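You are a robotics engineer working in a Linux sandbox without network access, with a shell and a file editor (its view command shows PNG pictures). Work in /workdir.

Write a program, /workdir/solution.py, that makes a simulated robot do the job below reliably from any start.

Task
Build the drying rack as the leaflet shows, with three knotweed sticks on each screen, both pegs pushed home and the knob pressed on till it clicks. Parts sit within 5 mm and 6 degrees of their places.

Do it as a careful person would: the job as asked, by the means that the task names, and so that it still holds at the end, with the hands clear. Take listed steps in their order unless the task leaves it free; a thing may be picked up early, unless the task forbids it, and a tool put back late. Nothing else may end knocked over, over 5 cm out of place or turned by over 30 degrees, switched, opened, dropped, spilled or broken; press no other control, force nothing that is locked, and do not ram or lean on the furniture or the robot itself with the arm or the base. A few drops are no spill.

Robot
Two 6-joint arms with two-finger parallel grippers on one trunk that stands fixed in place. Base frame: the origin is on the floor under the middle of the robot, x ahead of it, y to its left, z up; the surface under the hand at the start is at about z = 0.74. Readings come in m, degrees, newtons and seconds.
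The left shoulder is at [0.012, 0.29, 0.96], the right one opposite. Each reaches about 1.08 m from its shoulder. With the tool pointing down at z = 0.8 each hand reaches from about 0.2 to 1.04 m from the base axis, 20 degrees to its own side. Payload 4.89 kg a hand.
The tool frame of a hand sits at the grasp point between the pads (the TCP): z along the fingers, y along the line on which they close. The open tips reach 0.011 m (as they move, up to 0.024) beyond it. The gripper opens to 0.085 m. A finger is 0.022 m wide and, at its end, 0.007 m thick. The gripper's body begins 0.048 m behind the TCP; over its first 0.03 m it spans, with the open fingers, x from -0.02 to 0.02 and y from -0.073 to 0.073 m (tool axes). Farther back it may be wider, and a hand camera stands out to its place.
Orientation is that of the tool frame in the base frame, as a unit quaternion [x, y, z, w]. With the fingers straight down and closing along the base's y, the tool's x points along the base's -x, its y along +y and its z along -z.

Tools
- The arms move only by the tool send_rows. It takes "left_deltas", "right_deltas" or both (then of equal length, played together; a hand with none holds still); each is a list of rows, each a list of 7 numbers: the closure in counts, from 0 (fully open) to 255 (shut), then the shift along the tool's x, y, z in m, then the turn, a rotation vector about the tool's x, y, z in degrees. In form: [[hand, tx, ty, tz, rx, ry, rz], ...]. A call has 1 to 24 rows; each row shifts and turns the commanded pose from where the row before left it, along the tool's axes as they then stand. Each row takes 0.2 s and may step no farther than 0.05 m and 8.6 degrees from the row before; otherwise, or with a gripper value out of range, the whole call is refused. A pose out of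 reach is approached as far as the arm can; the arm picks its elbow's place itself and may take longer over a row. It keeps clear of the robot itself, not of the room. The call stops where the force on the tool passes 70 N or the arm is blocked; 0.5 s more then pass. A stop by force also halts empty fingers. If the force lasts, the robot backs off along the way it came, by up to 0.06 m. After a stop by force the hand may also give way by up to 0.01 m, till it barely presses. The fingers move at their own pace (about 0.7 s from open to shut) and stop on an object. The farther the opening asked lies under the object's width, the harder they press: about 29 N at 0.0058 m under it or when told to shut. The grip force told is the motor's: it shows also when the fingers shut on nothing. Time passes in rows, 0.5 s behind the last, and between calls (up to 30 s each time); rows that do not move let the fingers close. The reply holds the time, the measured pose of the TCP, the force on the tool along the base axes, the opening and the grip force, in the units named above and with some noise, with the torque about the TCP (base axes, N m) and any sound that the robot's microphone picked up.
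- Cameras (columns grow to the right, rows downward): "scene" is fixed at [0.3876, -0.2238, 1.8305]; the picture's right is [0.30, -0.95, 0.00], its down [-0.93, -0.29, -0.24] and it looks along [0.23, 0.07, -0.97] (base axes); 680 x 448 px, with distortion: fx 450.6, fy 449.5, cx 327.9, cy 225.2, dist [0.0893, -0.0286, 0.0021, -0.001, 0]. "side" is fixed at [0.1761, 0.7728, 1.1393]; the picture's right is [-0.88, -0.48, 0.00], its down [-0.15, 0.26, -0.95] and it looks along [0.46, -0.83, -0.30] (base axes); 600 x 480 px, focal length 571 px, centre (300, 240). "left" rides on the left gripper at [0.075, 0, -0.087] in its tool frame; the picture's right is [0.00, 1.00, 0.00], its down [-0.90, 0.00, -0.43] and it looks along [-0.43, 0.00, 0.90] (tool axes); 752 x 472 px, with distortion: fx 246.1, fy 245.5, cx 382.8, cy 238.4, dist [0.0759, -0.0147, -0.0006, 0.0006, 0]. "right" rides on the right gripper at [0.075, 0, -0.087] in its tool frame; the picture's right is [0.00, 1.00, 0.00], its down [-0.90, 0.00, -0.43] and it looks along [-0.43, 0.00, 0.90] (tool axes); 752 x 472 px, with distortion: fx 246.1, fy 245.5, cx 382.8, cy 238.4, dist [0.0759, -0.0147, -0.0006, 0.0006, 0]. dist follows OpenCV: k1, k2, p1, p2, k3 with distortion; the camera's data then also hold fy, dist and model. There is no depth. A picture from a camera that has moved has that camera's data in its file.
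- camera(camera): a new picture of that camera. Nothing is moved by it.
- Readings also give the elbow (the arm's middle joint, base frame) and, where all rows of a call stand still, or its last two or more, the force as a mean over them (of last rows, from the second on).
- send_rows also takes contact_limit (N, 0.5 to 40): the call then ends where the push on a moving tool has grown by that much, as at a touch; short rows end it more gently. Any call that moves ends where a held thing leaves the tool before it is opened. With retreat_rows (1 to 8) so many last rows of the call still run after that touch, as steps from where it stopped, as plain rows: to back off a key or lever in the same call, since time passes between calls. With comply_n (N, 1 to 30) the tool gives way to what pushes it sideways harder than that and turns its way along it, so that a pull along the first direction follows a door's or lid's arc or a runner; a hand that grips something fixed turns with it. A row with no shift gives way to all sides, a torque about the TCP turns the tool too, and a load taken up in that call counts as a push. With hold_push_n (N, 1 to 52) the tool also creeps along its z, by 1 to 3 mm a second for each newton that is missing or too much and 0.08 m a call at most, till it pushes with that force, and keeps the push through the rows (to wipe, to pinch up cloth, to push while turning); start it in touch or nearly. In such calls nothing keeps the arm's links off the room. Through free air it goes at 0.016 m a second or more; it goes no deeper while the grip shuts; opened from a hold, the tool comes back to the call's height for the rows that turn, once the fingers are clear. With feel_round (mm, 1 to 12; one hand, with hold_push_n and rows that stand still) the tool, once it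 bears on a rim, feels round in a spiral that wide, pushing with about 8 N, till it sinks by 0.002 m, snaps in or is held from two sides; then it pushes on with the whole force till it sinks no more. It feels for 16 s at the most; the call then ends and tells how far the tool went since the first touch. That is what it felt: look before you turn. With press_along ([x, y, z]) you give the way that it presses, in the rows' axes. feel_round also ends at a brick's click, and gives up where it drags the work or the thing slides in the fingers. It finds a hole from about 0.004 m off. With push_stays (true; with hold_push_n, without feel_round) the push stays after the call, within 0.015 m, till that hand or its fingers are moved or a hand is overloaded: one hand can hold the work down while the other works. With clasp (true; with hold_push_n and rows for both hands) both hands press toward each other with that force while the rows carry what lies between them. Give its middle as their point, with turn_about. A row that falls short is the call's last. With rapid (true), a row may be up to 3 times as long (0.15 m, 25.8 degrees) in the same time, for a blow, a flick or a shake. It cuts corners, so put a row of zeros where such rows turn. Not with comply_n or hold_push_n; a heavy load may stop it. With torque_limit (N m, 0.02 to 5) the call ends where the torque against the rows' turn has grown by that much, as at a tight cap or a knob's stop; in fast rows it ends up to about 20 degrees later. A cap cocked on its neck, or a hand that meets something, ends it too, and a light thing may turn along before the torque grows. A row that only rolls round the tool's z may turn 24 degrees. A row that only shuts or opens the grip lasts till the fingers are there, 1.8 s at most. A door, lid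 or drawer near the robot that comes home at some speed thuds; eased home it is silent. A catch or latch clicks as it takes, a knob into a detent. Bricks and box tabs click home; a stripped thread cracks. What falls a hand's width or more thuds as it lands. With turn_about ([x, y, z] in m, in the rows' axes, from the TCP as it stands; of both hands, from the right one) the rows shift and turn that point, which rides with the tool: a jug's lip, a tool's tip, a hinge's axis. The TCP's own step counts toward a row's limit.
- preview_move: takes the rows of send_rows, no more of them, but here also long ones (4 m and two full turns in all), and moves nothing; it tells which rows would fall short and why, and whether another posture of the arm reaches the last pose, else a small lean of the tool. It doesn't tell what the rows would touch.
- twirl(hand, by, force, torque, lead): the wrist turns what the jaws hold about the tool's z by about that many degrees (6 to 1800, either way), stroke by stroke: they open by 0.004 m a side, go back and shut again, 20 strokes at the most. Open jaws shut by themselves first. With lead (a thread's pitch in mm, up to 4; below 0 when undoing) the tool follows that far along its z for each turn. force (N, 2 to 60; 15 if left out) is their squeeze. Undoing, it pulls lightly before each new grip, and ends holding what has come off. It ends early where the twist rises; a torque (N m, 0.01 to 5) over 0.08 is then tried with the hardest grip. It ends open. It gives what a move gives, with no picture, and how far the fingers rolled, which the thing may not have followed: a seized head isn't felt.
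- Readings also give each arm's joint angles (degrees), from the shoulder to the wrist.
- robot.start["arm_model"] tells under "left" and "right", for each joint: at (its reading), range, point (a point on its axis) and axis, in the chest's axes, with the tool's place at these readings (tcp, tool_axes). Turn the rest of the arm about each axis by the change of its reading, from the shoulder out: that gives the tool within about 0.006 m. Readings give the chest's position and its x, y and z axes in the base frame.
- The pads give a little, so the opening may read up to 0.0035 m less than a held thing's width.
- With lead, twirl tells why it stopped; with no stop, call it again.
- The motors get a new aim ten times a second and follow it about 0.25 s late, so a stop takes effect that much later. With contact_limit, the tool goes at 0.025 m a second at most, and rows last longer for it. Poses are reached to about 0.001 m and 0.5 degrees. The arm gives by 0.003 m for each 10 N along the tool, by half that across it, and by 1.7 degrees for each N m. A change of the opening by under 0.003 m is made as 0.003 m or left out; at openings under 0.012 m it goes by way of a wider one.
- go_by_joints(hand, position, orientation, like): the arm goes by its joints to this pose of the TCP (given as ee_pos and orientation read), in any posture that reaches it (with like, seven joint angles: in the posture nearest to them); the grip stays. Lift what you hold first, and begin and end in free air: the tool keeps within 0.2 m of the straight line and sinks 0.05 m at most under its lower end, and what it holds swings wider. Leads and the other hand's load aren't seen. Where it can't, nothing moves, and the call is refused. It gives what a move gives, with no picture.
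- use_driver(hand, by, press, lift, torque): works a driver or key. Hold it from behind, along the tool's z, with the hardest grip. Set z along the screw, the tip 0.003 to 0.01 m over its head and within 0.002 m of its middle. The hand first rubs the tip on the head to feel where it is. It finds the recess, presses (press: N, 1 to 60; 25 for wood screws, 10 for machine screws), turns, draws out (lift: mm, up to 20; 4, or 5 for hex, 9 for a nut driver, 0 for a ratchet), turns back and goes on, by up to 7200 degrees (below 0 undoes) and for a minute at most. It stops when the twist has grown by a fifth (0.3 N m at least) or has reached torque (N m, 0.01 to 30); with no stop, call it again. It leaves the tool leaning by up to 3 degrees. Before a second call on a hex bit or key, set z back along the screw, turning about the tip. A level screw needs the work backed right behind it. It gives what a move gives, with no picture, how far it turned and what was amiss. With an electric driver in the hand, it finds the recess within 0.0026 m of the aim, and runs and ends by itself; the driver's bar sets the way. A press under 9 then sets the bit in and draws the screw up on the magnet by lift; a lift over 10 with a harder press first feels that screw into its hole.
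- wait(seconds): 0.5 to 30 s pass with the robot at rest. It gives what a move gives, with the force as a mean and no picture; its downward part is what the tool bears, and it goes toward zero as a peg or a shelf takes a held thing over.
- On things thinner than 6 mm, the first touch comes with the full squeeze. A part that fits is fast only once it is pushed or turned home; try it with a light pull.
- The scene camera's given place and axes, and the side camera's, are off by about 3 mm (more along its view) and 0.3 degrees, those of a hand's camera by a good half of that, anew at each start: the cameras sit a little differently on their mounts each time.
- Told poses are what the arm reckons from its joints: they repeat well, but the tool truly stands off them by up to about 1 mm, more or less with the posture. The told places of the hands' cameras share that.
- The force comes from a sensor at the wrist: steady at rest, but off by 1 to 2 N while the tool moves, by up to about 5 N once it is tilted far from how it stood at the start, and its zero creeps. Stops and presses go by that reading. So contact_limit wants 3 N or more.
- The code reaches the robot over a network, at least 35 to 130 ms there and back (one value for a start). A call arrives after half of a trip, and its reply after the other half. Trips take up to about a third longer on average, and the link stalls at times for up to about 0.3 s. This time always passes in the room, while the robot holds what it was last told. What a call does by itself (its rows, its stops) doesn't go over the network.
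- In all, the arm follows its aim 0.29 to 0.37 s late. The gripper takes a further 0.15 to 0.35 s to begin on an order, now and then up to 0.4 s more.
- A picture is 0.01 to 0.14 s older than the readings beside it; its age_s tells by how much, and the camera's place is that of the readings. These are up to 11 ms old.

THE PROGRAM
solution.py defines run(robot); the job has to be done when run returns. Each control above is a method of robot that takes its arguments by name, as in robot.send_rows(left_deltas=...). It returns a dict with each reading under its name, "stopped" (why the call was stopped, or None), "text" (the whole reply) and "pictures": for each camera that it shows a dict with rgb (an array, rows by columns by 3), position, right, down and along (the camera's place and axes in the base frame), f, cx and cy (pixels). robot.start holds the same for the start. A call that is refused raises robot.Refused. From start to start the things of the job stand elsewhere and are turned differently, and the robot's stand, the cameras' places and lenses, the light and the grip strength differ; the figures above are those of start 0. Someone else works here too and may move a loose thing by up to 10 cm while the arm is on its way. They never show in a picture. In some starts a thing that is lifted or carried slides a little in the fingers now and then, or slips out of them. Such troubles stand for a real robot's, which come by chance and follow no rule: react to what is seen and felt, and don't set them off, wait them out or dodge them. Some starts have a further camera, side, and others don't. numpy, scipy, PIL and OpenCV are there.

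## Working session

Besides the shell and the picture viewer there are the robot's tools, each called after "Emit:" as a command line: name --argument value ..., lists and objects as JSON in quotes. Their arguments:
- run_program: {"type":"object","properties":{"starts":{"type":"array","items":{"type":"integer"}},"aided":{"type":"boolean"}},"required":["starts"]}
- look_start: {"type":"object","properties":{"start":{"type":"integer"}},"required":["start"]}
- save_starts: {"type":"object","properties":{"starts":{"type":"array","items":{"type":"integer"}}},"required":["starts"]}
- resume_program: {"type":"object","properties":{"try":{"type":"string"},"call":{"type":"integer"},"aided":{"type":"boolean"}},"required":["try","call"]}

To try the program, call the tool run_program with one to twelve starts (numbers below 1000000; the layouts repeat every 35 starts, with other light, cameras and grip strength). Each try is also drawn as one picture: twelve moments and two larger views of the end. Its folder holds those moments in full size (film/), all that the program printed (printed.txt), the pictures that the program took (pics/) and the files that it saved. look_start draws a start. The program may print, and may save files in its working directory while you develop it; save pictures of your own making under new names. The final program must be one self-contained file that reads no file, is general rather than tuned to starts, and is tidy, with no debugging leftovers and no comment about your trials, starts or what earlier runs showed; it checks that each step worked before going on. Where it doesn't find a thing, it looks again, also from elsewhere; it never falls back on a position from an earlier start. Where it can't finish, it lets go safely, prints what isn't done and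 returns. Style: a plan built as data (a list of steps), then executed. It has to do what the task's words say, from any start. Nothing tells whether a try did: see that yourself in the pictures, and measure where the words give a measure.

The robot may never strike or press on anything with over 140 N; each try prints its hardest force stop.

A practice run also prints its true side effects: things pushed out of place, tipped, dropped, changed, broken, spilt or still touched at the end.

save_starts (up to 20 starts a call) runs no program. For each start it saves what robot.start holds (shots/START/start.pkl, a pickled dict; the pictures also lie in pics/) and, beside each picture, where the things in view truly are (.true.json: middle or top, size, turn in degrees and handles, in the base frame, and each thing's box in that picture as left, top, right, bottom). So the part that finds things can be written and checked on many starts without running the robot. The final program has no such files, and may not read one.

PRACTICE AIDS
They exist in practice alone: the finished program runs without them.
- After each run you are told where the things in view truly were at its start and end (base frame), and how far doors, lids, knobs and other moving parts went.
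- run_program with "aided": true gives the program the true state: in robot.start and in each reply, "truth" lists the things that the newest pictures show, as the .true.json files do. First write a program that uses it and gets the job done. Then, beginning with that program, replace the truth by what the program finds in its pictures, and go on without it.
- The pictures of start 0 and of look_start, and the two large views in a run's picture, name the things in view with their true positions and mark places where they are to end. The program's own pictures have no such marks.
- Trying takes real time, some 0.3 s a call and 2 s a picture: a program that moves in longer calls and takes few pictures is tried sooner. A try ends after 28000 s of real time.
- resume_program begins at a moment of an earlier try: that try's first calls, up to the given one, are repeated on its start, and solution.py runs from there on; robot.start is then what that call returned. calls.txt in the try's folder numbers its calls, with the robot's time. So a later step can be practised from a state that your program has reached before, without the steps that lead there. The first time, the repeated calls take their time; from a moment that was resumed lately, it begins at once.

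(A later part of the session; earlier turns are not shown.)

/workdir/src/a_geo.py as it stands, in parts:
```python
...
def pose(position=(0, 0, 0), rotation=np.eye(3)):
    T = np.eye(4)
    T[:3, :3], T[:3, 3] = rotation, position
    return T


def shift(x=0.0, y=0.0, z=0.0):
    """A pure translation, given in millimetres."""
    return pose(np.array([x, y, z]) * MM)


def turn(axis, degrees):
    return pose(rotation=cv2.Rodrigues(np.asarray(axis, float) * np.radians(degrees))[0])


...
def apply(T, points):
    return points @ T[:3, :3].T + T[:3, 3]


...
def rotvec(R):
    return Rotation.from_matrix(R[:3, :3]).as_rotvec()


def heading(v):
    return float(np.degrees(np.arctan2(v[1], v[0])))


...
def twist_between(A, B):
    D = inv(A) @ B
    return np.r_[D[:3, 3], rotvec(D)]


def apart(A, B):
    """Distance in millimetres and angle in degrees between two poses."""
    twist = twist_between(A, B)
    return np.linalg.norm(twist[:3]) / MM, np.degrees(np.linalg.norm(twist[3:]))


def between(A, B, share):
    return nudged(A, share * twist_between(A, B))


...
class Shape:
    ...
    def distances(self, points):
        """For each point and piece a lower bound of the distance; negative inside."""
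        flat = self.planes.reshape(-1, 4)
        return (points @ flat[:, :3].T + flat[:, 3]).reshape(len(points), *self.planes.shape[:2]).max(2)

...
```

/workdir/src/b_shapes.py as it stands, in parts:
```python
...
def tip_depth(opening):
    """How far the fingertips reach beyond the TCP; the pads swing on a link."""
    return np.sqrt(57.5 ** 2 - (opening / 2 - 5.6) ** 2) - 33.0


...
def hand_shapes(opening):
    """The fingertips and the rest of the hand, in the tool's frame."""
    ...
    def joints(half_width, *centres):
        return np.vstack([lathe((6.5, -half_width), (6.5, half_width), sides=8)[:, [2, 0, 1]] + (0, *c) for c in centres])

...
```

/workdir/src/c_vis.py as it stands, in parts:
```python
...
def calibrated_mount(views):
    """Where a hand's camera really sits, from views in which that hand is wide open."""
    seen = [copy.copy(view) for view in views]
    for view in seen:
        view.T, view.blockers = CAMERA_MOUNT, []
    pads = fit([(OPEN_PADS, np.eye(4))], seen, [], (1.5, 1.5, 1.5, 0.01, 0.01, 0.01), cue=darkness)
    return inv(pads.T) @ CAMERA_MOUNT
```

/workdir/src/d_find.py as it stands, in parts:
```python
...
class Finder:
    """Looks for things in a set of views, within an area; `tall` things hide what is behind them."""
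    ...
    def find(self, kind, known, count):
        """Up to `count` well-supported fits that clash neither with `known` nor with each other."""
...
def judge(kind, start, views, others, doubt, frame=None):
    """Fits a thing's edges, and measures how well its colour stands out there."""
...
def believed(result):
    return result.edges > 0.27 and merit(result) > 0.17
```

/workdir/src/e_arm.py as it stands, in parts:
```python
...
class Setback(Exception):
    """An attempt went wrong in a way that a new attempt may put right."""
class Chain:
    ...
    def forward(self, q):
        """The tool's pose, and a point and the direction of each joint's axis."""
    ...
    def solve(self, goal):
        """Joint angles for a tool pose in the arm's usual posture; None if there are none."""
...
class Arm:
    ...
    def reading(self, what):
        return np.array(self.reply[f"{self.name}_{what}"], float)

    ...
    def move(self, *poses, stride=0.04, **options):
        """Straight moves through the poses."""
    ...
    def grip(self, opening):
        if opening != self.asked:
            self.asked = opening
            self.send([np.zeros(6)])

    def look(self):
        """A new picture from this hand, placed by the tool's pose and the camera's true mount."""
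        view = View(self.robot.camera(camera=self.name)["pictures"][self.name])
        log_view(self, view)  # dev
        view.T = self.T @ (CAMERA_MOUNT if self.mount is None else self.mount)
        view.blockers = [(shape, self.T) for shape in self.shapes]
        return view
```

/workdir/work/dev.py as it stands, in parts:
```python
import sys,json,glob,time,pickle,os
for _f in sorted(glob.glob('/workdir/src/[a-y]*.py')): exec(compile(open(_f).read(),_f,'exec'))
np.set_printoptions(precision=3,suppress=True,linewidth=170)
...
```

```bash
cd /workdir; cat > src/f_plan.py <<'EOF'


# ---------------------------------------------------------------------------
# The plan: how each kind of part is held, and the steps of the leaflet
# ---------------------------------------------------------------------------

@dataclass(frozen=True, eq=False)
class Handling:
    """Lengths in millimetres. All lists have their likeliest entry first.

    grasps: poses of the tool in the part's frame
    spins:  turns that leave the part looking the same, to choose from when taking it
    seats:  the same for letting go of it, with a small drop where the fingers need room
    way_in: offsets from its place through which it comes; it is looked at in the first `looks` of them
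    """
    width: float
    openings: tuple
    release: float
    grasps: tuple
    spins: tuple
    seats: tuple
    way_in: tuple
    looks: int = 2
    push: float = 6.0


def grasp(tips, camera_heading, lean, width):
    """The fingertips at a point, from above; the hand leans towards its camera by `lean`."""
    return shift(*tips) @ turn(Z, camera_heading) @ turn(Y, lean) @ turn(X, 180) @ shift(z=-tip_depth(width))


def corner(lean):
    """How far a leaning pad's corner hangs below the middle of its tip."""
    return 11 * abs(np.sin(np.radians(lean)))


SAME = (np.eye(4),)
EITHER_WAY = (np.eye(4), HALF_TURN)
STICK_SEATS = tuple(shift(0, aside, drop) @ turn(X, roll) @ end for drop, aside, roll in (
    (1.5, 0, 0), (3.5, 0, 0), (3, 0, 12), (3, 0, -12), (5, 0, 0), (5, 0, 13), (5, 0, -13), (5.5, 3, 0), (5.5, -3, 0),
    (8, 3, 0), (8, -3, 0), (8, 0, 14), (8, 0, -14)) for end in EITHER_WAY)

HANDLING = {
    side_kind: Handling(
        10, (32, 22), 24,
        tuple(grasp((0, 0, 145 + corner(lean)), 90 * end, lean * end, 10) for lean in (0, 12, -12, 24, -24) for end in (1, -1)),
        SAME, SAME, (shift(z=55), shift(z=30))),
    screen_kind: Handling(
        15, (32, 22), 25,
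        tuple(grasp((0, -63 - 11 * np.cos(np.radians(lean)), 3.5 + corner(lean)), -90, lean, 15) for lean in (15, 3, 28)),
        SAME, (shift(z=0.5),), (shift(0, -140, 8), shift(0, -118, 6), shift(0, -3, 4))),
    stick_kind: Handling(
        16, (30, 24, 21), 21,
        tuple(grasp((along, 0, -depth - 0.3 * corner(lean)), 0, lean, 16)
              for depth in (4, 2.5) for along, lean in ((15, 0), (2, 0), (36, 0), (-20, 0), (12, -12), (0, 15), (12, -25), (0, 28))),
        tuple(turn(X, roll) @ end for roll in (0, 8, -8) for end in EITHER_WAY), STICK_SEATS, (shift(z=140),), 1),
    rail_kind: Handling(
        44, (60, 52), 54,
        tuple(grasp((along, 0, 2.5 + corner(lean)), 0, lean, 44) for lean in (0, 15, -15) for along in (0, 25, -25)),
        EITHER_WAY, EITHER_WAY, (shift(z=60), shift(z=36))),
    peg_kind: Handling(
        13, (28, 20), 21,
        tuple(grasp((-2 - 11 * np.cos(np.radians(lean)), 0, -1.5 + corner(lean)), side, lean * (side / 90 - 1), 13)
              for side, lean in ((180, 10), (180, 0), (180, 25), (0, 0), (0, 20))),
        SAME, (shift(z=0.7),), (shift(-45, 0, 12), shift(x=-30)), push=8),
    knob_kind: Handling(
        27.6, (44, 35), 38,
        tuple(shift(z=19.5) @ grasp((0, 0, 0), 0, lean, 27.6) @ shift(z=4) for lean in (42, 30, 52, 15)),
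        tuple(turn(Z, angle) for angle in (0, 12, -12, *range(45, 360, 45))),
        tuple(turn(Z, angle) for angle in (90, -90, 60, -60, 120, -120, 30, -30, 150, -150)), (shift(z=35), shift(z=14)), push=8),
}


@dataclass(frozen=True, eq=False)
class Step:
    """A part goes to `place`, given in the rack's frame; the `hosts` are the parts that take it."""
    name: str
    kind: Kind
    place: np.ndarray
    hosts: tuple


def leaflet_steps():
    """The rack's frame: origin on top of the base, x along it, front towards -y."""
    ends = {"first": np.eye(4), "second": HALF_TURN}
    sides = tuple(f"{end} side" for end in ends)
    steps = [Step(f"{end} side", side_kind, T @ shift(-SLOT_X), ("base",)) for end, T in ends.items()]
    for level, height in zip(("bottom", "middle", "top"), RUNNER_TOPS):
        screen = Step(f"{level} screen", screen_kind, shift(0, 0.6, height), sides)
        steps.append(screen)
        steps += [Step(f"{notch} stick on the {screen.name}", stick_kind, screen.place @ shift(0, y, 12), (screen.name,))
                  for notch, y in (("front", -NOTCH_PITCH), ("middle", 0), ("back", NOTCH_PITCH))]
    steps.append(Step("rail", rail_kind, shift(z=SIDE_HEIGHT), sides))
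    steps += [Step(f"{end} peg", peg_kind, T @ shift(-SLOT_X - 5, 0, SIDE_HEIGHT + 15.9), (f"{end} side",))
              for end, T in ends.items()]
    return steps + [Step("knob", knob_kind, shift(z=SIDE_HEIGHT + 12), ("rail",))]


PLAN = leaflet_steps()
EOF
cat > src/g_world.py <<'EOF'


# ---------------------------------------------------------------------------
# What is known of the table, and where the arms may go in it
# ---------------------------------------------------------------------------

@dataclass(eq=False)
class Thing:
    """A thing on the table. Once it is part of the rack it has the name and the place of its step."""
    kind: Kind
    T: np.ndarray
    name: str = ""
    place: np.ndarray | None = None

    @property
    def placed(self):
        return self.kind.shape, self.T


class World:
    def __init__(self):
        self.things = []
        self.fixtures = [(TABLE, pose((0, 0, TABLE_Z)))]

    def placed(self, *without):
        return [thing.placed for thing in self.things if thing not in without] + self.fixtures

    def loose(self, kind):
        return [thing for thing in self.things if thing.kind is kind and not thing.name]

    def built(self):
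        return {thing.name: thing for thing in self.things if thing.name}

    def target(self, step):
        """Where a step's part is to end, as its hosts stand now."""
        hosts = [self.built()[name] for name in step.hosts]
        poses = [host.T @ inv(host.place) @ step.place for host in hosts]
        return between(poses[0], poses[-1], 0.5)


def clearance(shapes, T, obstacles, enough):
    return min((gap(shape, T, other, U, enough) for shape in shapes for other, U in obstacles), default=enough)


def arm_clearance(arm, q, obstacles):
    bones = arm.chain.bones(q)
    least = 1.0
    for shape, T in obstacles:
        if apply(T, shape.middle)[2] + shape.radius > bones[:, 2].min() - 0.08:
            least = min(least, shape.distances(apply(inv(T), bones)).min() - 0.05)
    return least


def room(arm, poses, opening, obstacles):
    """How freely the hand passes through the poses, in millimetres; bulkier links need more room than the tips."""
    tips, body = hand_shapes(round(opening))
    least = 5 * MM
    for T in poses:
        q = arm.chain.solve(T)
        if q is None:
            return -np.inf
        least = min(least, clearance([tips], T, obstacles, least), clearance([body], T, obstacles, least + 3 * MM) - 3 * MM,
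                    arm_clearance(arm, q, obstacles) - 3 * MM)
    return least / MM


def swept(*poses, stride=12):
    """The poses, with more in between."""
    result = [poses[0]]
    for a, b in zip(poses, poses[1:]):
        count = int(apart(a, b)[0] / stride) + 1
        result += [between(a, b, (k + 1) / count) for k in range(count)]
    return result


def detours(start, goal):
    """Lists of poses to go by: none, then ever higher ones, then ones nearer the robot."""
    yield []
    top = max(start[2, 3], goal[2, 3])
    rng = np.random.default_rng(0)
    tries = [(rise, np.zeros(3)) for rise in (0, 0.03, 0.06, 0.1, 0.15, 0.2)]
    tries += [(rng.uniform(0, 0.2), rng.uniform((-0.25, -0.15, 0), (0.02, 0.15, 0.15))) for _ in range(60)]
    for rise, aside in tries:
        up, over = (pose((0, 0, top + rise - T[2, 3])) @ T for T in (start, goal))
        if not aside.any():
            yield from ([up], [over], [up, over])
        else:
            yield [up, pose(aside) @ between(up, over, 0.5), over]
            yield [pose(aside) @ start, pose(aside) @ goal]


def route(arm, goal, obstacles):
    """Poses that take the hand and its load to the goal through free air, by way of the joints."""
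    bodies = [(shape, np.eye(4)) for shape in arm.shapes] + ([(arm.load.kind.shape, arm.in_hand)] if arm.load else [])

    def free(q, enough):
        T = arm.chain.forward(q)[0]
        return min(arm_clearance(arm, q, obstacles) + 0.01,
                   *(clearance([shape], T @ inside, obstacles, enough) for shape, inside in bodies))

    first, last = arm.chain.solve(arm.aim), arm.chain.solve(goal)
    if last is None:
        raise Setback("a pose is out of reach")
    first = arm.joints if first is None else first
    ends = [(T[:3, 3], free(q, 0.025) - MM) for T, q in ((arm.aim, first), (goal, last))]
    for margin in (0.025, 0.012):
        for stops in detours(arm.aim, goal):
            corners = [first, *map(arm.chain.solve, stops), last]
            if any(q is None for q in corners):
                continue
            path = []
            for a, b in zip(corners, corners[1:]):
                distance, angle = apart(arm.chain.forward(a)[0], arm.chain.forward(b)[0])
                count = int(max(distance / 17, angle / 3.7, np.degrees(np.abs(b - a).max()) / 3.7)) + 1
                path += list(np.linspace(a, b, 2 * (count // 2) + 3)[1:])
            poses = [arm.chain.forward(q)[0] for q in path]
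            needs = [min(margin, *(spare + 0.15 * np.linalg.norm(T[:3, 3] - end) for end, spare in ends)) for T in poses]
            order = sorted(range(len(path)), key=lambda k: k % 4)
            if all(free(path[k], needs[k] + MM) >= needs[k] for k in order):
                return [*poses[1:-1:2], goal]
    raise Setback("no free way was found")
EOF
cat > src/h_job.py <<'EOF'


# ---------------------------------------------------------------------------
# Carrying out the plan
# ---------------------------------------------------------------------------

DOWN = turn(Y, 180)
PARKING = {"left": pose((0.36, 0.62, 1.10)) @ DOWN, "right": pose((0.36, -0.70, 1.10)) @ DOWN}
STATIONS = {"left": ((0.44, 0.32), (0.74, 0.32), (0.70, 0.03)), "right": ((0.42, -0.60), (0.74, -0.58), (0.76, -0.26), (0.44, -0.18))}
UNSEEN = (TABLE, pose((0, 0, 1.0)))
SURVEYED = (side_kind, leaflet_kind, *mat_kinds, base_kind, rail_kind, screen_kind, stick_kind, knob_kind, holder_kind, peg_kind)
HOVER = 50
SQUEEZE = 6.5
ATTEMPTS = 6
ROOM_WANTED = (1.4, 0.5, -0.8)


@dataclass
class Choice:
    """One way to do a step: poses are as in Handling."""
    thing: Thing
    arm: Arm
    grasp: np.ndarray
    spin: np.ndarray
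    opening: float
    seat: np.ndarray


class Job:
    def __init__(self, robot):
        self.arms = [Arm(robot, name) for name in ("left", "right")]
        self.world = World()
        self.surveys = 0

    # Getting about

    def travel(self, arm, goal):
        for other in self.arms:
            if other is not arm and apart(other.aim, PARKING[other.name])[0] > 20:
                self.go(other, PARKING[other.name])
        self.go(arm, goal)

    def go(self, arm, goal):
        obstacles = self.world.placed(arm.load) + ([] if self.surveys else [UNSEEN])
        stopped = arm.move(*route(arm, goal, obstacles), stride=0.048)
        if stopped:
            raise Setback(f"stopped on the way ({stopped})")

    # Looking

    def survey(self):
        """Looks over the whole table, each time from other places, and adds what is missing."""
        offset = turn(Z, (0, 60, -60)[self.surveys % 3]), pose(((0, 0, 0), (0.07, 0.08, 0.03), (-0.05, -0.07, -0.02))[self.surveys % 3])
        views = []
        for arm in self.arms:
            arm.grip(FULL_OPENING)
            own = []
            for x, y in STATIONS[arm.name]:
                self.travel(arm, offset[1] @ pose((x, y, 1.08)) @ offset[0] @ DOWN)
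                own.append(arm.look())
            if arm.mount is None:
                arm.mount = calibrated_mount(own)
                for view in own:
                    view.T = view.T @ inv(CAMERA_MOUNT) @ arm.mount
            views += own
        self.surveys += 1
        self.discover(views, SURVEYED)

    def discover(self, views, kinds, area=WORK_AREA):
        world, finder = self.world, None
        for kind in kinds:
            missing = kind.count - sum(thing.kind is kind for thing in world.things)
            if missing:
                finder = finder or Finder(views, [t.placed for t in world.things if t.kind is side_kind], area)
                for found in finder.find(kind, world.placed(), missing):
                    world.things.append(Thing(kind, found.T))
                    note("found", kind.name, brief(found))  # dev
                    if kind is side_kind:
                        world.fixtures.append((SIDE_HOLDER, found.T))
                        finder = None

    def sight(self, thing, views, doubt):
        """Refits a thing that should be about where it was."""
        result = judge(thing.kind, thing.T, views, self.world.placed(thing, *(arm.load for arm in self.arms)), doubt)
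        note("sight", thing.name or thing.kind.name, brief(result, thing.T))  # dev
        if believed(result):
            thing.T = result.T
        return believed(result)

    def sight_rack(self, view, others, hosts):
        """Refits the rack as a whole, then the parts that are to take the next one."""
        built = self.world.built()
        frame = [thing for thing in built.values() if thing.kind in (base_kind, side_kind, rail_kind)]
        result = fit([thing.placed for thing in frame], [view], self.world.placed(*frame, *others), (2, 2, 0.7, 0.15, 0.15, 1))
        note("rack", brief(result, frame[0].T))  # dev
        if result.edges < 0.25:
            raise Setback("the rack is not where it was")
        moved = result.T @ inv(frame[0].T)
        for thing in built.values():
            thing.T = moved @ thing.T
        for name in hosts:
            self.sight(built[name], [view], (0.5, 0.5, 0.4, 0.15, 0.15, 0.3))

    def sight_load(self, arm, view):
        """Finds how the part sits in the fingers: it can only slide and swing between the pads."""
        thing, width = arm.load, HANDLING[arm.load.kind].width
        if abs(arm.opening - width) > 3.5:
            raise Setback(f"the {thing.kind.name} is not in the fingers")
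        pads = arm.T @ shift(z=tip_depth(width) - 8)
        results = [judge(thing.kind, arm.T @ arm.in_hand, [view], self.world.placed(thing), (loose, 0.3, loose, 0.3, loose, 0.3), pads)
                   for loose in (1.5, 5)]
        result = max(results, key=lambda r: r.edges + 0.03 * (r is results[0]))
        note("load", [brief(r, arm.T @ arm.in_hand) for r in results])  # dev
        if believed(result):
            arm.in_hand = inv(arm.T) @ result.T
        thing.T = arm.T @ arm.in_hand
        view.blockers.append(thing.placed)

    # Choosing a part, a hand and a grasp

    def way(self, step, seat, in_hand):
        """The tool's poses on a part's way in, down to its seat."""
        target = self.world.target(step)
        offsets = [offset @ shift(z=-max(step.place[2, 3] / MM - 27, 0)) if step.kind is stick_kind else offset
                   for offset in HANDLING[step.kind].way_in]
        return [target @ offset @ seat @ inv(in_hand) for offset in (*offsets, np.eye(4))]

    def seat_room(self, step, arm, seat, in_hand, thing):
        way = self.way(step, seat, in_hand)
        poses = [*swept(*way, stride=25)[::-1], *swept(way[-1], self.way_out(step, way[-1]), stride=25)]
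        return room(arm, poses, HANDLING[step.kind].release, self.world.placed(thing))

    def way_out(self, step, T):
        """Back along the fingers till the camera is above the sides."""
        top = self.world.built()["base"].T[2, 3] + 0.17
        return T @ shift(z=-max(45, (top - T[2, 3]) / MM - 35 if step.kind is stick_kind else 0))

    def pick_room(self, thing, arm, T, opening):
        obstacles = self.world.placed(thing)
        if thing.kind is stick_kind and thing.T[2, 3] > MAT_Z + 5.5 * MM:
            obstacles.append((CLEATS, thing.T))
        poses = [*swept(T, T @ shift(z=-HOVER), stride=17), shift(z=HOVER) @ T]
        return room(arm, poses, opening, obstacles)

    def choose(self, step, things):
        """The first grasp that has room both where the part lies and where it is to go."""
        handling = HANDLING[step.kind]
        seat_room = lru_cache(maxsize=None)(
            lambda arm, g, s: self.seat_room(step, arm, handling.seats[s], inv(handling.grasps[g]), None))
        pick_room = lru_cache(maxsize=None)(
            lambda thing, arm, g, s, opening: self.pick_room(thing, arm, thing.T @ handling.spins[s] @ handling.grasps[g], opening))
        target = self.world.target(step)
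        pairs = sorted(itertools.product(things, self.arms), key=lambda pair: sum(
            np.linalg.norm(T[:3, 3] - pair[1].chain.points[0]) for T in (pair[0].T, target)))
        for wanted in ROOM_WANTED:
            for g, (thing, arm) in itertools.product(range(len(handling.grasps)), pairs):
                seats = (s for s in range(len(handling.seats)) if seat_room(arm, g, s) >= wanted)
                picks = ((s, opening) for s in range(len(handling.spins)) for opening in handling.openings
                         if pick_room(thing, arm, g, s, opening) >= wanted)
                seat = next(seats, None)
                pick = None if seat is None else next(picks, None)
                if pick:
                    note("choice", arm.name, "wanted", wanted, "grasp", g, "spin/opening", pick, "seat", seat)  # dev
                    return Choice(thing, arm, handling.grasps[g], handling.spins[pick[0]], pick[1], handling.seats[seat])
        raise Setback(f"no {step.kind.name} can be taken and set in")

    # Taking and setting a part

    def take(self, step):
        if not self.world.loose(step.kind):
            self.survey()
        choice = self.choose(step, self.world.loose(step.kind))
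        thing, arm, handling = choice.thing, choice.arm, HANDLING[step.kind]
        arm.grip(choice.opening)
        self.travel(arm, thing.T @ choice.spin @ choice.grasp @ shift(z=-HOVER))
        if not self.sight(thing, [arm.look()], (2.5, 2.5, 2, 1.5, 1.5, 3)):
            self.world.things.remove(thing)
            raise Setback(f"the {step.kind.name} is not where it was")
        goal = thing.T @ choice.spin @ choice.grasp
        arm.move(goal @ shift(z=-22))
        stopped = arm.move(goal, contact_limit=6)
        if stopped and apart(arm.T, goal)[0] > 2:
            arm.move(goal @ shift(z=-HOVER))
            raise Setback(f"the fingers met something on their way to the {step.kind.name}")
        arm.grip(handling.width - SQUEEZE)
        if abs(arm.opening - handling.width) > 3.5:
            arm.grip(choice.opening)
            arm.move(goal @ shift(z=-HOVER))
            raise Setback(f"the {step.kind.name} was not gripped")
        arm.load, arm.in_hand = thing, inv(choice.grasp)
        arm.move(shift(z=HOVER) @ arm.aim)
        return choice

    def set_in(self, step, choice):
        arm, thing, handling = choice.arm, choice.thing, HANDLING[step.kind]
        self.travel(arm, self.way(step, choice.seat, arm.in_hand)[0])
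        for k in range(handling.looks):
            if k:
                arm.move(self.way(step, choice.seat, arm.in_hand)[k])
            view = arm.look()
            self.sight_load(arm, view)
            self.sight_rack(view, [thing], step.hosts)
        way = self.way(step, choice.seat, arm.in_hand)[handling.looks - 1:]
        arm.move(way[0])
        stopped = arm.move(*way[1:], contact_limit=handling.push)
        note("seated", stopped, (twist_between(way[-1], arm.T) * 1000).round(1))  # dev
        if stopped and apart(arm.T, way[-1])[0] > 3:
            raise GiveUp("blocked")
        arm.grip(handling.release)
        arm.load = None
        arm.move(self.way_out(step, arm.aim))

    def check(self, step, choice):
        thing, view = choice.thing, choice.arm.look()
        thing.T = self.world.target(step)
        self.sight_rack(view, [], ())
        thing.T = self.world.target(step)
        seen = self.sight(thing, [view], (2, 2, 1.5, 1, 1, 2))
        distance, angle = apart(thing.T, self.world.target(step))
        note("check", seen, round(distance, 1), round(angle, 1))  # dev
        thing.name, thing.place = step.name, step.place

    def adopt_base(self):
        """Takes the side of the base that faces the robot, or else its left, as the rack's front."""
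        base = self.world.loose(base_kind)[0]
        base.name, base.place = "base", np.eye(4)
        if base.T[:3, 1] @ (1, -0.6, 0) < 0:
            base.T = base.T @ HALF_TURN

    def do(self, step):
        for _ in range(ATTEMPTS):
            try:
                choice = self.take(step)
                self.set_in(step, choice)
                self.check(step, choice)
                return
            except Setback as setback:
                print(f"{step.name}: {setback}")
                if any(arm.load for arm in self.arms):
                    raise GiveUp("load")
        raise GiveUp(step.name)


class GiveUp(Exception):
    pass


def run(robot):
    job = Job(robot)
    if not restore(job):  # dev
        job.survey()
        job.adopt_base()
    for step in PLAN:
        if step.name in job.world.built():  # dev
            continue  # dev
        checkpoint(job, step)  # dev
        job.do(step)
    for arm in job.arms:
        job.go(arm, PARKING[arm.name])
EOF
cat > src/z_dev.py <<'EOF'


# ---- dev harness (not in the final build) ----
import os, pickle, time, json, traceback
_LOG = None
_CALLS = [0]
_T0 = time.time()
DEV = {}
np.set_printoptions(precision=3, suppress=True, linewidth=200, legacy="1.25")
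KINDS = [side_kind, leaflet_kind, *mat_kinds, base_kind, rail_kind, screen_kind, stick_kind, knob_kind, holder_kind, peg_kind]


def note(*a):
    global _LOG
    if _LOG is None:
        _LOG = open("log.txt", "w")
    print(f"[{_CALLS[0]}]", *a, file=_LOG, flush=True)


def brief(r, old=None):
    s = f"e{r.edges:.2f} c{r.colour:.2f} n{r.count} at {(r.T[:3, 3] * 1000).round(1).tolist()} h{heading(r.T[:, 0]):.1f}"
    if old is not None:
        s += f" d{((r.T[:3, 3] - old[:3, 3]) * 1000).round(1).tolist()} r{np.degrees(rotvec(r.T @ inv(old))).round(1).tolist()}"
    return s


def log_move(arm, rows, options):
    r = arm.reply
    sound = [l for l in r["text"].splitlines() if any(w in l.lower() for w in ("sound", "click", "thud", "heard", "fell", "short"))]
    e = (arm.T[:3, 3] - arm.aim[:3, 3]) * 1000
    note("  mv", arm.name[0], len(rows), options or "", "t", r["time_s"], (arm.T[:3, 3] * 1000).round(1).tolist(), "err", e.round(1).tolist(), round(apart(arm.T, arm.aim)[1], 2),
         "F", arm.reading("force").tolist(), "w", round(arm.opening, 1), r["stopped"] or "", *sound)
    if r["stopped"]:
        note("  TEXT", r["text"][:400].replace("\n", " | "))


def log_view(arm, view):
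    told = view.T @ inv(CAMERA_MOUNT)
    note("  pic", arm.name[0], "told-tool", ((told[:3, 3] - arm.T[:3, 3]) * 1000).round(2).tolist(), round(apart(told, arm.T)[1], 2))
    job = DEV["job"]
    with open("views.pkl", "ab") as f:
        pickle.dump(dict(call=_CALLS[0], arm=arm.name, T=arm.T, opening=arm.opening, **state_of(job)), f)


def state_of(job):
    w = job.world
    return dict(things=[(KINDS.index(t.kind), t.T, t.name, t.place) for t in w.things], fixtures=[T for _, T in w.fixtures[1:]],
                surveys=job.surveys, arms=[dict(aim=a.aim, asked=a.asked, mount=a.mount, in_hand=a.in_hand,
                                                load=w.things.index(a.load) if a.load in w.things else None) for a in job.arms])


def set_state(job, s):
    w = job.world
    w.things = [Thing(KINDS[k], T, name, place) for k, T, name, place in s["things"]]
    w.fixtures[1:] = [(SIDE_HOLDER, T) for T in s["fixtures"]]
    job.surveys = s["surveys"]
    for a, d in zip(job.arms, s["arms"]):
        a.aim, a.asked, a.mount, a.in_hand = d["aim"], d["asked"], d["mount"], d["in_hand"]
        a.load = None if d["load"] is None else w.things[d["load"]]


def checkpoint(job, step):
    note("STEP", step.name, "cpu %.0f real %.0f" % (time.process_time(), time.time() - _T0))
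    pickle.dump(dict(state_of(job), start=DEV["start"]), open(f"state_{_CALLS[0]}.pkl", "wb"))
    if DEV.get("until") == step.name:
        raise KeyboardInterrupt


def restore(job):
    DEV["job"] = job
    if "resume" in DEV:
        set_state(job, DEV["resume"])
    return "resume" in DEV


class Counting:
    def __init__(self, robot):
        self._r, self.start, self.Refused = robot, dict(robot.start), robot.Refused

    def __getattr__(self, name):
        def call(*a, **k):
            _CALLS[0] += 1
            return getattr(self._r, name)(*a, **k)
        return call


_run = run


def run(robot):
    robot = Counting(robot)
    if os.path.exists("/workdir/work/dev.json"):
        DEV.update(json.load(open("/workdir/work/dev.json")))
    if DEV.get("state"):
        DEV["resume"] = pickle.load(open(DEV["state"], "rb"))
        _CALLS[0] = int(DEV["state"].split("_")[-1][:-4])
        first = DEV["resume"]["start"]
        now = dict(robot.start)
        _init = Arm.__init__

        def init(self, r, name):
            r.start = first
            _init(self, r, name)
            self.reply = now
        Arm.__init__ = init
        DEV["start"] = first
    else:
        DEV["start"] = {k: v for k, v in robot.start.items() if k != "pictures"}
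    try:
        if DEV.get("script"):
            exec(open(DEV["script"]).read(), dict(globals(), robot=robot))
        else:
            _run(robot)
    except KeyboardInterrupt:
        pass
    except Exception:
        note(traceback.format_exc())
        print(traceback.format_exc()[-300:])
    note("END cpu %.0f real %.0f" % (time.process_time(), time.time() - _T0))
EOF
cat > work/build.py <<'EOF'
import sys,glob,json,re
final='final' in sys.argv
out=''
for f in sorted(glob.glob('/workdir/src/*.py')):
    if final and 'z_dev' in f: continue
    s=open(f).read()
    if final: s=''.join(l for l in s.splitlines(True) if not l.rstrip().endswith('# dev'))
    out+=s
compile(out,'solution.py','exec')
open('/workdir/solution.py','w').write(out)
json.dump(dict(a.split('=',1) for a in sys.argv[1:] if '=' in a),open('/workdir/work/dev.json','w'))
print('built',len(out.splitlines()),'lines', 'final' if final else 'dev')
EOF
sed -i 's/\[a-y\]\*.py/*.py/' work/dev.py; python work/build.py
```

```text
built 1428 lines dev
```

Emit:
run_program --starts '[0]'

```text
start 0: the program ran to its end; ended at 92 s after 33 calls; force stops 0; side effects: dr side0 is still touched; picture: runs/009_start0/film.png
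truly, at the start (base frame, m): drying rack base middle [0.741, -0.054, 0.756], turned -96.0 degrees; rack side middle [0.585, -0.444, 0.848], turned -90.0 degrees; rack side middle [0.735, -0.436, 0.848], turned 90.0 degrees; top rail middle [0.619, -0.366, 0.755], turned 179.0 degrees; peeled knotweed stick middle [0.535, -0.255, 0.757], turned -90.0 degrees; peeled knotweed stick middle [0.566, -0.255, 0.757], turned -90.0 degrees; peeled knotweed stick middle [0.597, -0.255, 0.757], turned -90.0 degrees; peeled knotweed stick middle [0.628, -0.255, 0.757], turned -90.0 degrees; peeled knotweed stick middle [0.905, -0.336, 0.748], turned -36.0 degrees; peeled knotweed stick middle [0.69, -0.255, 0.757], turned -90.0 degrees; peeled knotweed stick middle [0.592, -0.142, 0.748], turned 43.0 degrees; peeled knotweed stick middle [0.752, -0.255, 0.757], turned -90.0 degrees; peeled knotweed stick middle [0.783, -0.255, 0.757], turned -90.0 degrees; slatted screen middle [0.556, 0.111, 0.76], turned 28.0 degrees; slatted screen middle [0.73, 0.15, 0.76], turned -90.0 degrees; slatted screen middle [0.73, 0.303, 0.76], turned -90.0 degrees
truly, at the end (base frame, m): drying rack base middle [0.741, -0.054, 0.756], turned -96.0 degrees; rack side middle [0.751, 0.009, 0.871], turned -96.0 degrees; rack side middle [0.735, -0.436, 0.848], turned 90.0 degrees; top rail middle [0.619, -0.366, 0.755], turned 179.0 degrees; peeled knotweed stick middle [0.535, -0.255, 0.757], turned -90.0 degrees; peeled knotweed stick middle [0.566, -0.255, 0.757], turned -90.0 degrees; peeled knotweed stick middle [0.597, -0.255, 0.757], turned -90.0 degrees; peeled knotweed stick middle [0.628, -0.255, 0.757], turned -90.0 degrees; peeled knotweed stick middle [0.905, -0.336, 0.748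], turned -36.0 degrees; peeled knotweed stick middle [0.69, -0.255, 0.757], turned -90.0 degrees; peeled knotweed stick middle [0.592, -0.142, 0.748], turned 43.0 degrees; peeled knotweed stick middle [0.752, -0.255, 0.757], turned -90.0 degrees; peeled knotweed stick middle [0.783, -0.255, 0.757], turned -90.0 degrees; slatted screen middle [0.556, 0.111, 0.76], turned 28.0 degrees; slatted screen middle [0.73, 0.15, 0.76], turned -90.0 degrees; slatted screen middle [0.73, 0.303, 0.76], turned -90.0 degrees
 _run(robot)
    ~~~~^^^^^^^
  File "solution.py", line 1307, in run
    job.do(step)
    ~~~~~~^^^^^^
  File "solution.py", line 1284, in do
    self.set_in(step, choice)
    ~~~~~~~~~~~^^^^^^^^^^^^^^
  File "solution.py", line 1258, in set_in
    raise GiveUp("blocked")
<run_path>.GiveUp: blocked
```

```bash
cd /workdir && ls runs && cat runs/009_start0/log.txt | cut -c1-220
```

```text
003_start0
004_start0
005_start0
007_start0
007_start1
007_start10
007_start11
007_start2
007_start3
007_start4
007_start5
007_start6
007_start7
007_start8
007_start9
008_start0
009_start0
[1]   mv r 14  t 3.6 [359.9, -700.3, 1099.7] err [-0.1, -0.3, -0.3] 0.11 F [0.3, -0.2, 0.5] w 85.2 
[2]   mv l 8  t 6.0 [440.2, 320.3, 1079.7] err [0.2, 0.3, -0.3] 0.26 F [-0.6, -0.4, 0.5] w 85.2 
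[3]   pic l told-tool [0.48, -0.55, -0.52] 0.17
[4]   mv l 10  t 8.9 [740.0, 319.8, 1079.4] err [0.0, -0.2, -0.6] 0.11 F [-1.0, 0.1, 0.2] w 85.2 
[5]   pic l told-tool [0.72, -0.33, -1.34] 0.17
[6]   mv l 10  t 11.8 [700.6, 30.0, 1080.1] err [0.6, 0.0, 0.1] 0.11 F [-0.4, 0.2, 0.5] w 85.2 
[7]   pic l told-tool [-0.07, -0.61, -0.76] 0.21
[8]   mv l 22  t 17.2 [359.8, 619.9, 1099.5] err [-0.2, -0.1, -0.5] 0.26 F [-0.3, 0.4, -0.1] w 85.2 
[9]   mv r 4  t 18.7 [420.1, -599.3, 1080.3] err [0.1, 0.7, 0.3] 0.16 F [-0.3, 0.1, 0.6] w 85.2 
[10]   pic r told-tool [0.58, -0.3, 0.7] 0.13
[11]   mv r 10  t 22.5 [739.1, -580.0, 1080.4] err [-0.9, -0.0, 0.4] 0.0 F [0.2, 0.1, 0.5] w 85.2 
[12]   pic r told-tool [0.32, -0.29, 0.73] 0.16
[13]   mv r 10  t 25.4 [759.0, -259.8, 1079.9] err [-1.0, 0.2, -0.1] 0.11 F [-0.2, -0.7, 0.2] w 85.2 
[14]   pic r told-tool [0.48, -0.0, 1.08] 0.13
[15]   mv r 11  t 29.4 [440.3, -180.1, 1080.0] err [0.3, -0.1, -0.0] 0.0 F [0.8, 0.0, -0.4] w 85.2 
[16]   pic r told-tool [0.55, -0.49, 0.96] 0.17
[16] found side e0.53 c0.90 n1050 at [735.2, -440.1, 774.4] h90.4
[16] found side e0.54 c0.73 n753 at [584.6, -439.9, 774.2] h-90.3
[16] found leaflet e0.89 c0.77 n312 at [862.7, -60.4, 744.7] h-0.0
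[16] found mat e0.71 c0.69 n433 at [659.8, 225.5, 744.3] h-0.2
[16] found mat e0.60 c0.64 n465 at [660.5, -334.6, 744.4] h0.6
[16] found base e0.63 c0.91 n869 at [740.6, -54.0, 771.3] h84.3
[16] found rail e0.71 c0.89 n996 at [617.9, -367.1, 746.9] h-1.0
[16] found screen e0.54 c0.82 n1126 at [549.6, 122.1, 748.8] h28.2
[16] found screen e0.55 c0.75 n1192 at [741.5, 302.5, 749.3] h-90.3
[16] found screen e0.58 c0.68 n1104 at [741.4, 149.9, 748.0] h-90.1
[16] found stick e0.64 c0.94 n271 at [591.5, -141.8, 745.3] h43.7
[16] found stick e0.69 c0.87 n289 at [534.3, -254.4, 756.6] h89.8
[16] found stick e0.66 c0.88 n287 at [689.9, -255.0, 754.7] h89.8
[16] found stick e0.66 c0.89 n288 at [752.1, -255.8, 755.1] h90.1
[16] found stick e0.68 c0.85 n288 at [565.7, -254.6, 756.1] h90.1
[16] found stick e0.66 c0.86 n271 at [628.1, -255.9, 755.4] h90.0
[16] found stick e0.68 c0.83 n274 at [596.8, -255.5, 754.6] h89.9
[16] found stick e0.63 c0.88 n280 at [782.9, -256.1, 755.4] h90.3
[16] found stick e0.59 c0.90 n282 at [905.0, -337.3, 747.0] h144.1
[16] found knob e0.74 c0.74 n446 at [833.4, 111.5, 754.6] h-72.0
[16] found knob holder e0.54 c0.73 n332 at [572.2, 270.5, 749.5] h-0.3
[16] found peg e0.60 c0.81 n568 at [858.0, 264.3, 743.8] h-66.5
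[16] found peg e0.60 c0.77 n501 at [583.8, 312.4, 753.7] h118.6
[16] STEP first side cpu 24 real 56
[16] choice right wanted 1.4 grasp 0 spin/opening (0, 32) seat 0
[17]   mv r 1  t 53.5 [440.2, -179.8, 1080.0] err [0.2, 0.2, -0.0] 0.0 F [0.1, -0.3, 0.2] w 31.9 
[18]   mv r 24  t 59.1 [583.5, -426.1, 997.4] err [0.4, 1.1, -0.1] 0.23 F [0.2, -0.1, 0.4] w 31.9 
[19]   mv r 1  t 60.1 [586.3, -439.0, 993.7] err [0.9, 0.6, -0.0] 0.32 F [0.3, 0.4, 0.1] w 31.9 
[20]   pic r told-tool [0.52, -0.67, 0.99] 0.31
[20] sight side e0.64 c0.75 n172 at [584.9, -439.9, 774.0] h-89.8 d[0.3, -0.0, -0.2] r[0.2, -0.2, 0.4]
[21]   mv r 1  t 61.4 [585.7, -439.5, 965.4] err [0.7, 0.7, -0.1] 0.26 F [0.3, -0.1, 0.3] w 31.9 
[22]   mv r 1 {'contact_limit': 6} t 63.0 [585.7, -439.4, 943.6] err [0.7, 0.8, 0.1] 0.26 F [-0.3, 0.0, 0.2] w 31.9 
[23]   mv r 1  t 64.6 [585.6, -439.4, 943.6] err [0.6, 0.8, 0.1] 0.26 F [-0.6, 0.2, 0.8] w 10.1 
[24]   mv r 2  t 65.7 [585.3, -439.4, 993.3] err [0.3, 0.8, -0.2] 0.26 F [0.3, -0.2, -0.5] w 10.1 
[25]   mv r 24  t 71.7 [652.5, -372.3, 1133.3] err [0.3, 0.1, -0.4] 0.37 F [-0.2, 0.0, -0.7] w 10.1 
[26]   mv r 24  t 77.4 [719.0, -258.7, 1101.1] err [0.6, 0.2, -0.5] 0.39 F [0.1, -0.6, -0.3] w 10.1 
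[27]   mv r 24  t 83.0 [753.3, -120.5, 1051.3] err [0.9, 0.1, -0.7] 0.25 F [0.2, -0.2, -0.3] w 10.1 
[28]   mv r 21  t 87.9 [750.5, 11.5, 994.7] err [2.2, -0.1, -1.2] 0.29 F [0.1, -0.5, -0.3] w 10.1 
[29]   pic r told-tool [0.79, -0.94, 0.94] 0.27
[29] load ['e0.57 c0.74 n132 at [750.0, 12.0, 822.8] h-95.9 d[0.1, -0.2, -2.4] r[-0.1, -0.2, 0.0]', 'e0.57 c0.74 n132 at [749.8, 12.0, 822.5] h-95.9 d[-0.0, -0.2, -2.7] r[-0.1, -0.3, 0.0]']
[29] rack e0.79 c0.00 n193 at [741.6, -53.8, 771.7] h-95.6 d[1.0, 0.2, 0.4] r[0.0, -0.0, 0.1]
[29] sight base e0.79 c0.85 n193 at [741.6, -53.8, 771.8] h-95.6 d[0.0, 0.0, 0.1] r[0.0, -0.0, 0.0]
[30]   mv r 1  t 89.2 [752.1, 11.8, 973.1] err [2.6, 0.1, -0.7] 0.56 F [0.5, 0.1, -0.4] w 10.1 
[31]   pic r told-tool [0.74, -0.64, 0.8] 0.31
[31] load ['e0.57 c0.75 n133 at [751.5, 12.5, 800.7] h-96.0 d[-0.1, -0.2, -0.5] r[-0.1, -0.0, 0.1]', 'e0.57 c0.75 n133 at [751.4, 12.5, 800.8] h-96.0 d[-0.1, -0.1, -0.4] r[-0.1, -0.0, 0.1]']
[31] rack e0.82 c0.00 n194 at [741.4, -53.5, 771.5] h-95.6 d[-0.1, 0.3, -0.2] r[0.0, -0.0, -0.1]
[31] sight base e0.82 c0.82 n194 at [741.4, -53.5, 771.5] h-95.7 d[-0.0, -0.0, -0.0] r[0.0, -0.0, -0.0]
[32]   mv r 1  t 90.4 [752.0, 11.7, 973.0] err [2.5, -0.1, -1.0] 0.44 F [0.3, 0.3, -0.2] w 10.1 
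[33]   mv r 1 {'contact_limit': 6.0} t 91.7 [752.1, 11.7, 968.1] err [2.7, -0.2, 24.1] 0.43 F [-0.4, 0.4, 1.1] w 10.1 stopped in row 1 (right hand): the force on the tool changed by as much as was asked; the commanded po
[33]   TEXT time_s: 91.7 | left_ee_pos: [0.3601, 0.6199, 1.0995] | left_orientation: [0.0, 1.0, 0.0, 0.0] | left_force: [-0.1, 0.2, -0.5] | left_moment: [-0.02, 0.0, 0.01] | left_grip_width: 0.0852 | left_finger_force: 0
[33] seated stopped in row 1 (right hand): the force on the tool changed by as much as was asked; the commanded pose now lies on the row's line, as far along as the tool got [  2.5  -0.2 -24.1   0.6   4.4   5.9]
[33] Traceback (most recent call last):
  File "solution.py", line 1422, in run
    _run(robot)
    ~~~~^^^^^^^
  File "solution.py", line 1307, in run
    job.do(step)
    ~~~~~~^^^^^^
  File "solution.py", line 1284, in do
    self.set_in(step, choice)
    ~~~~~~~~~~~^^^^^^^^^^^^^^
  File "solution.py", line 1258, in set_in
    raise GiveUp("blocked")
<run_path>.GiveUp: blocked

[33] END cpu 25 real 153
```

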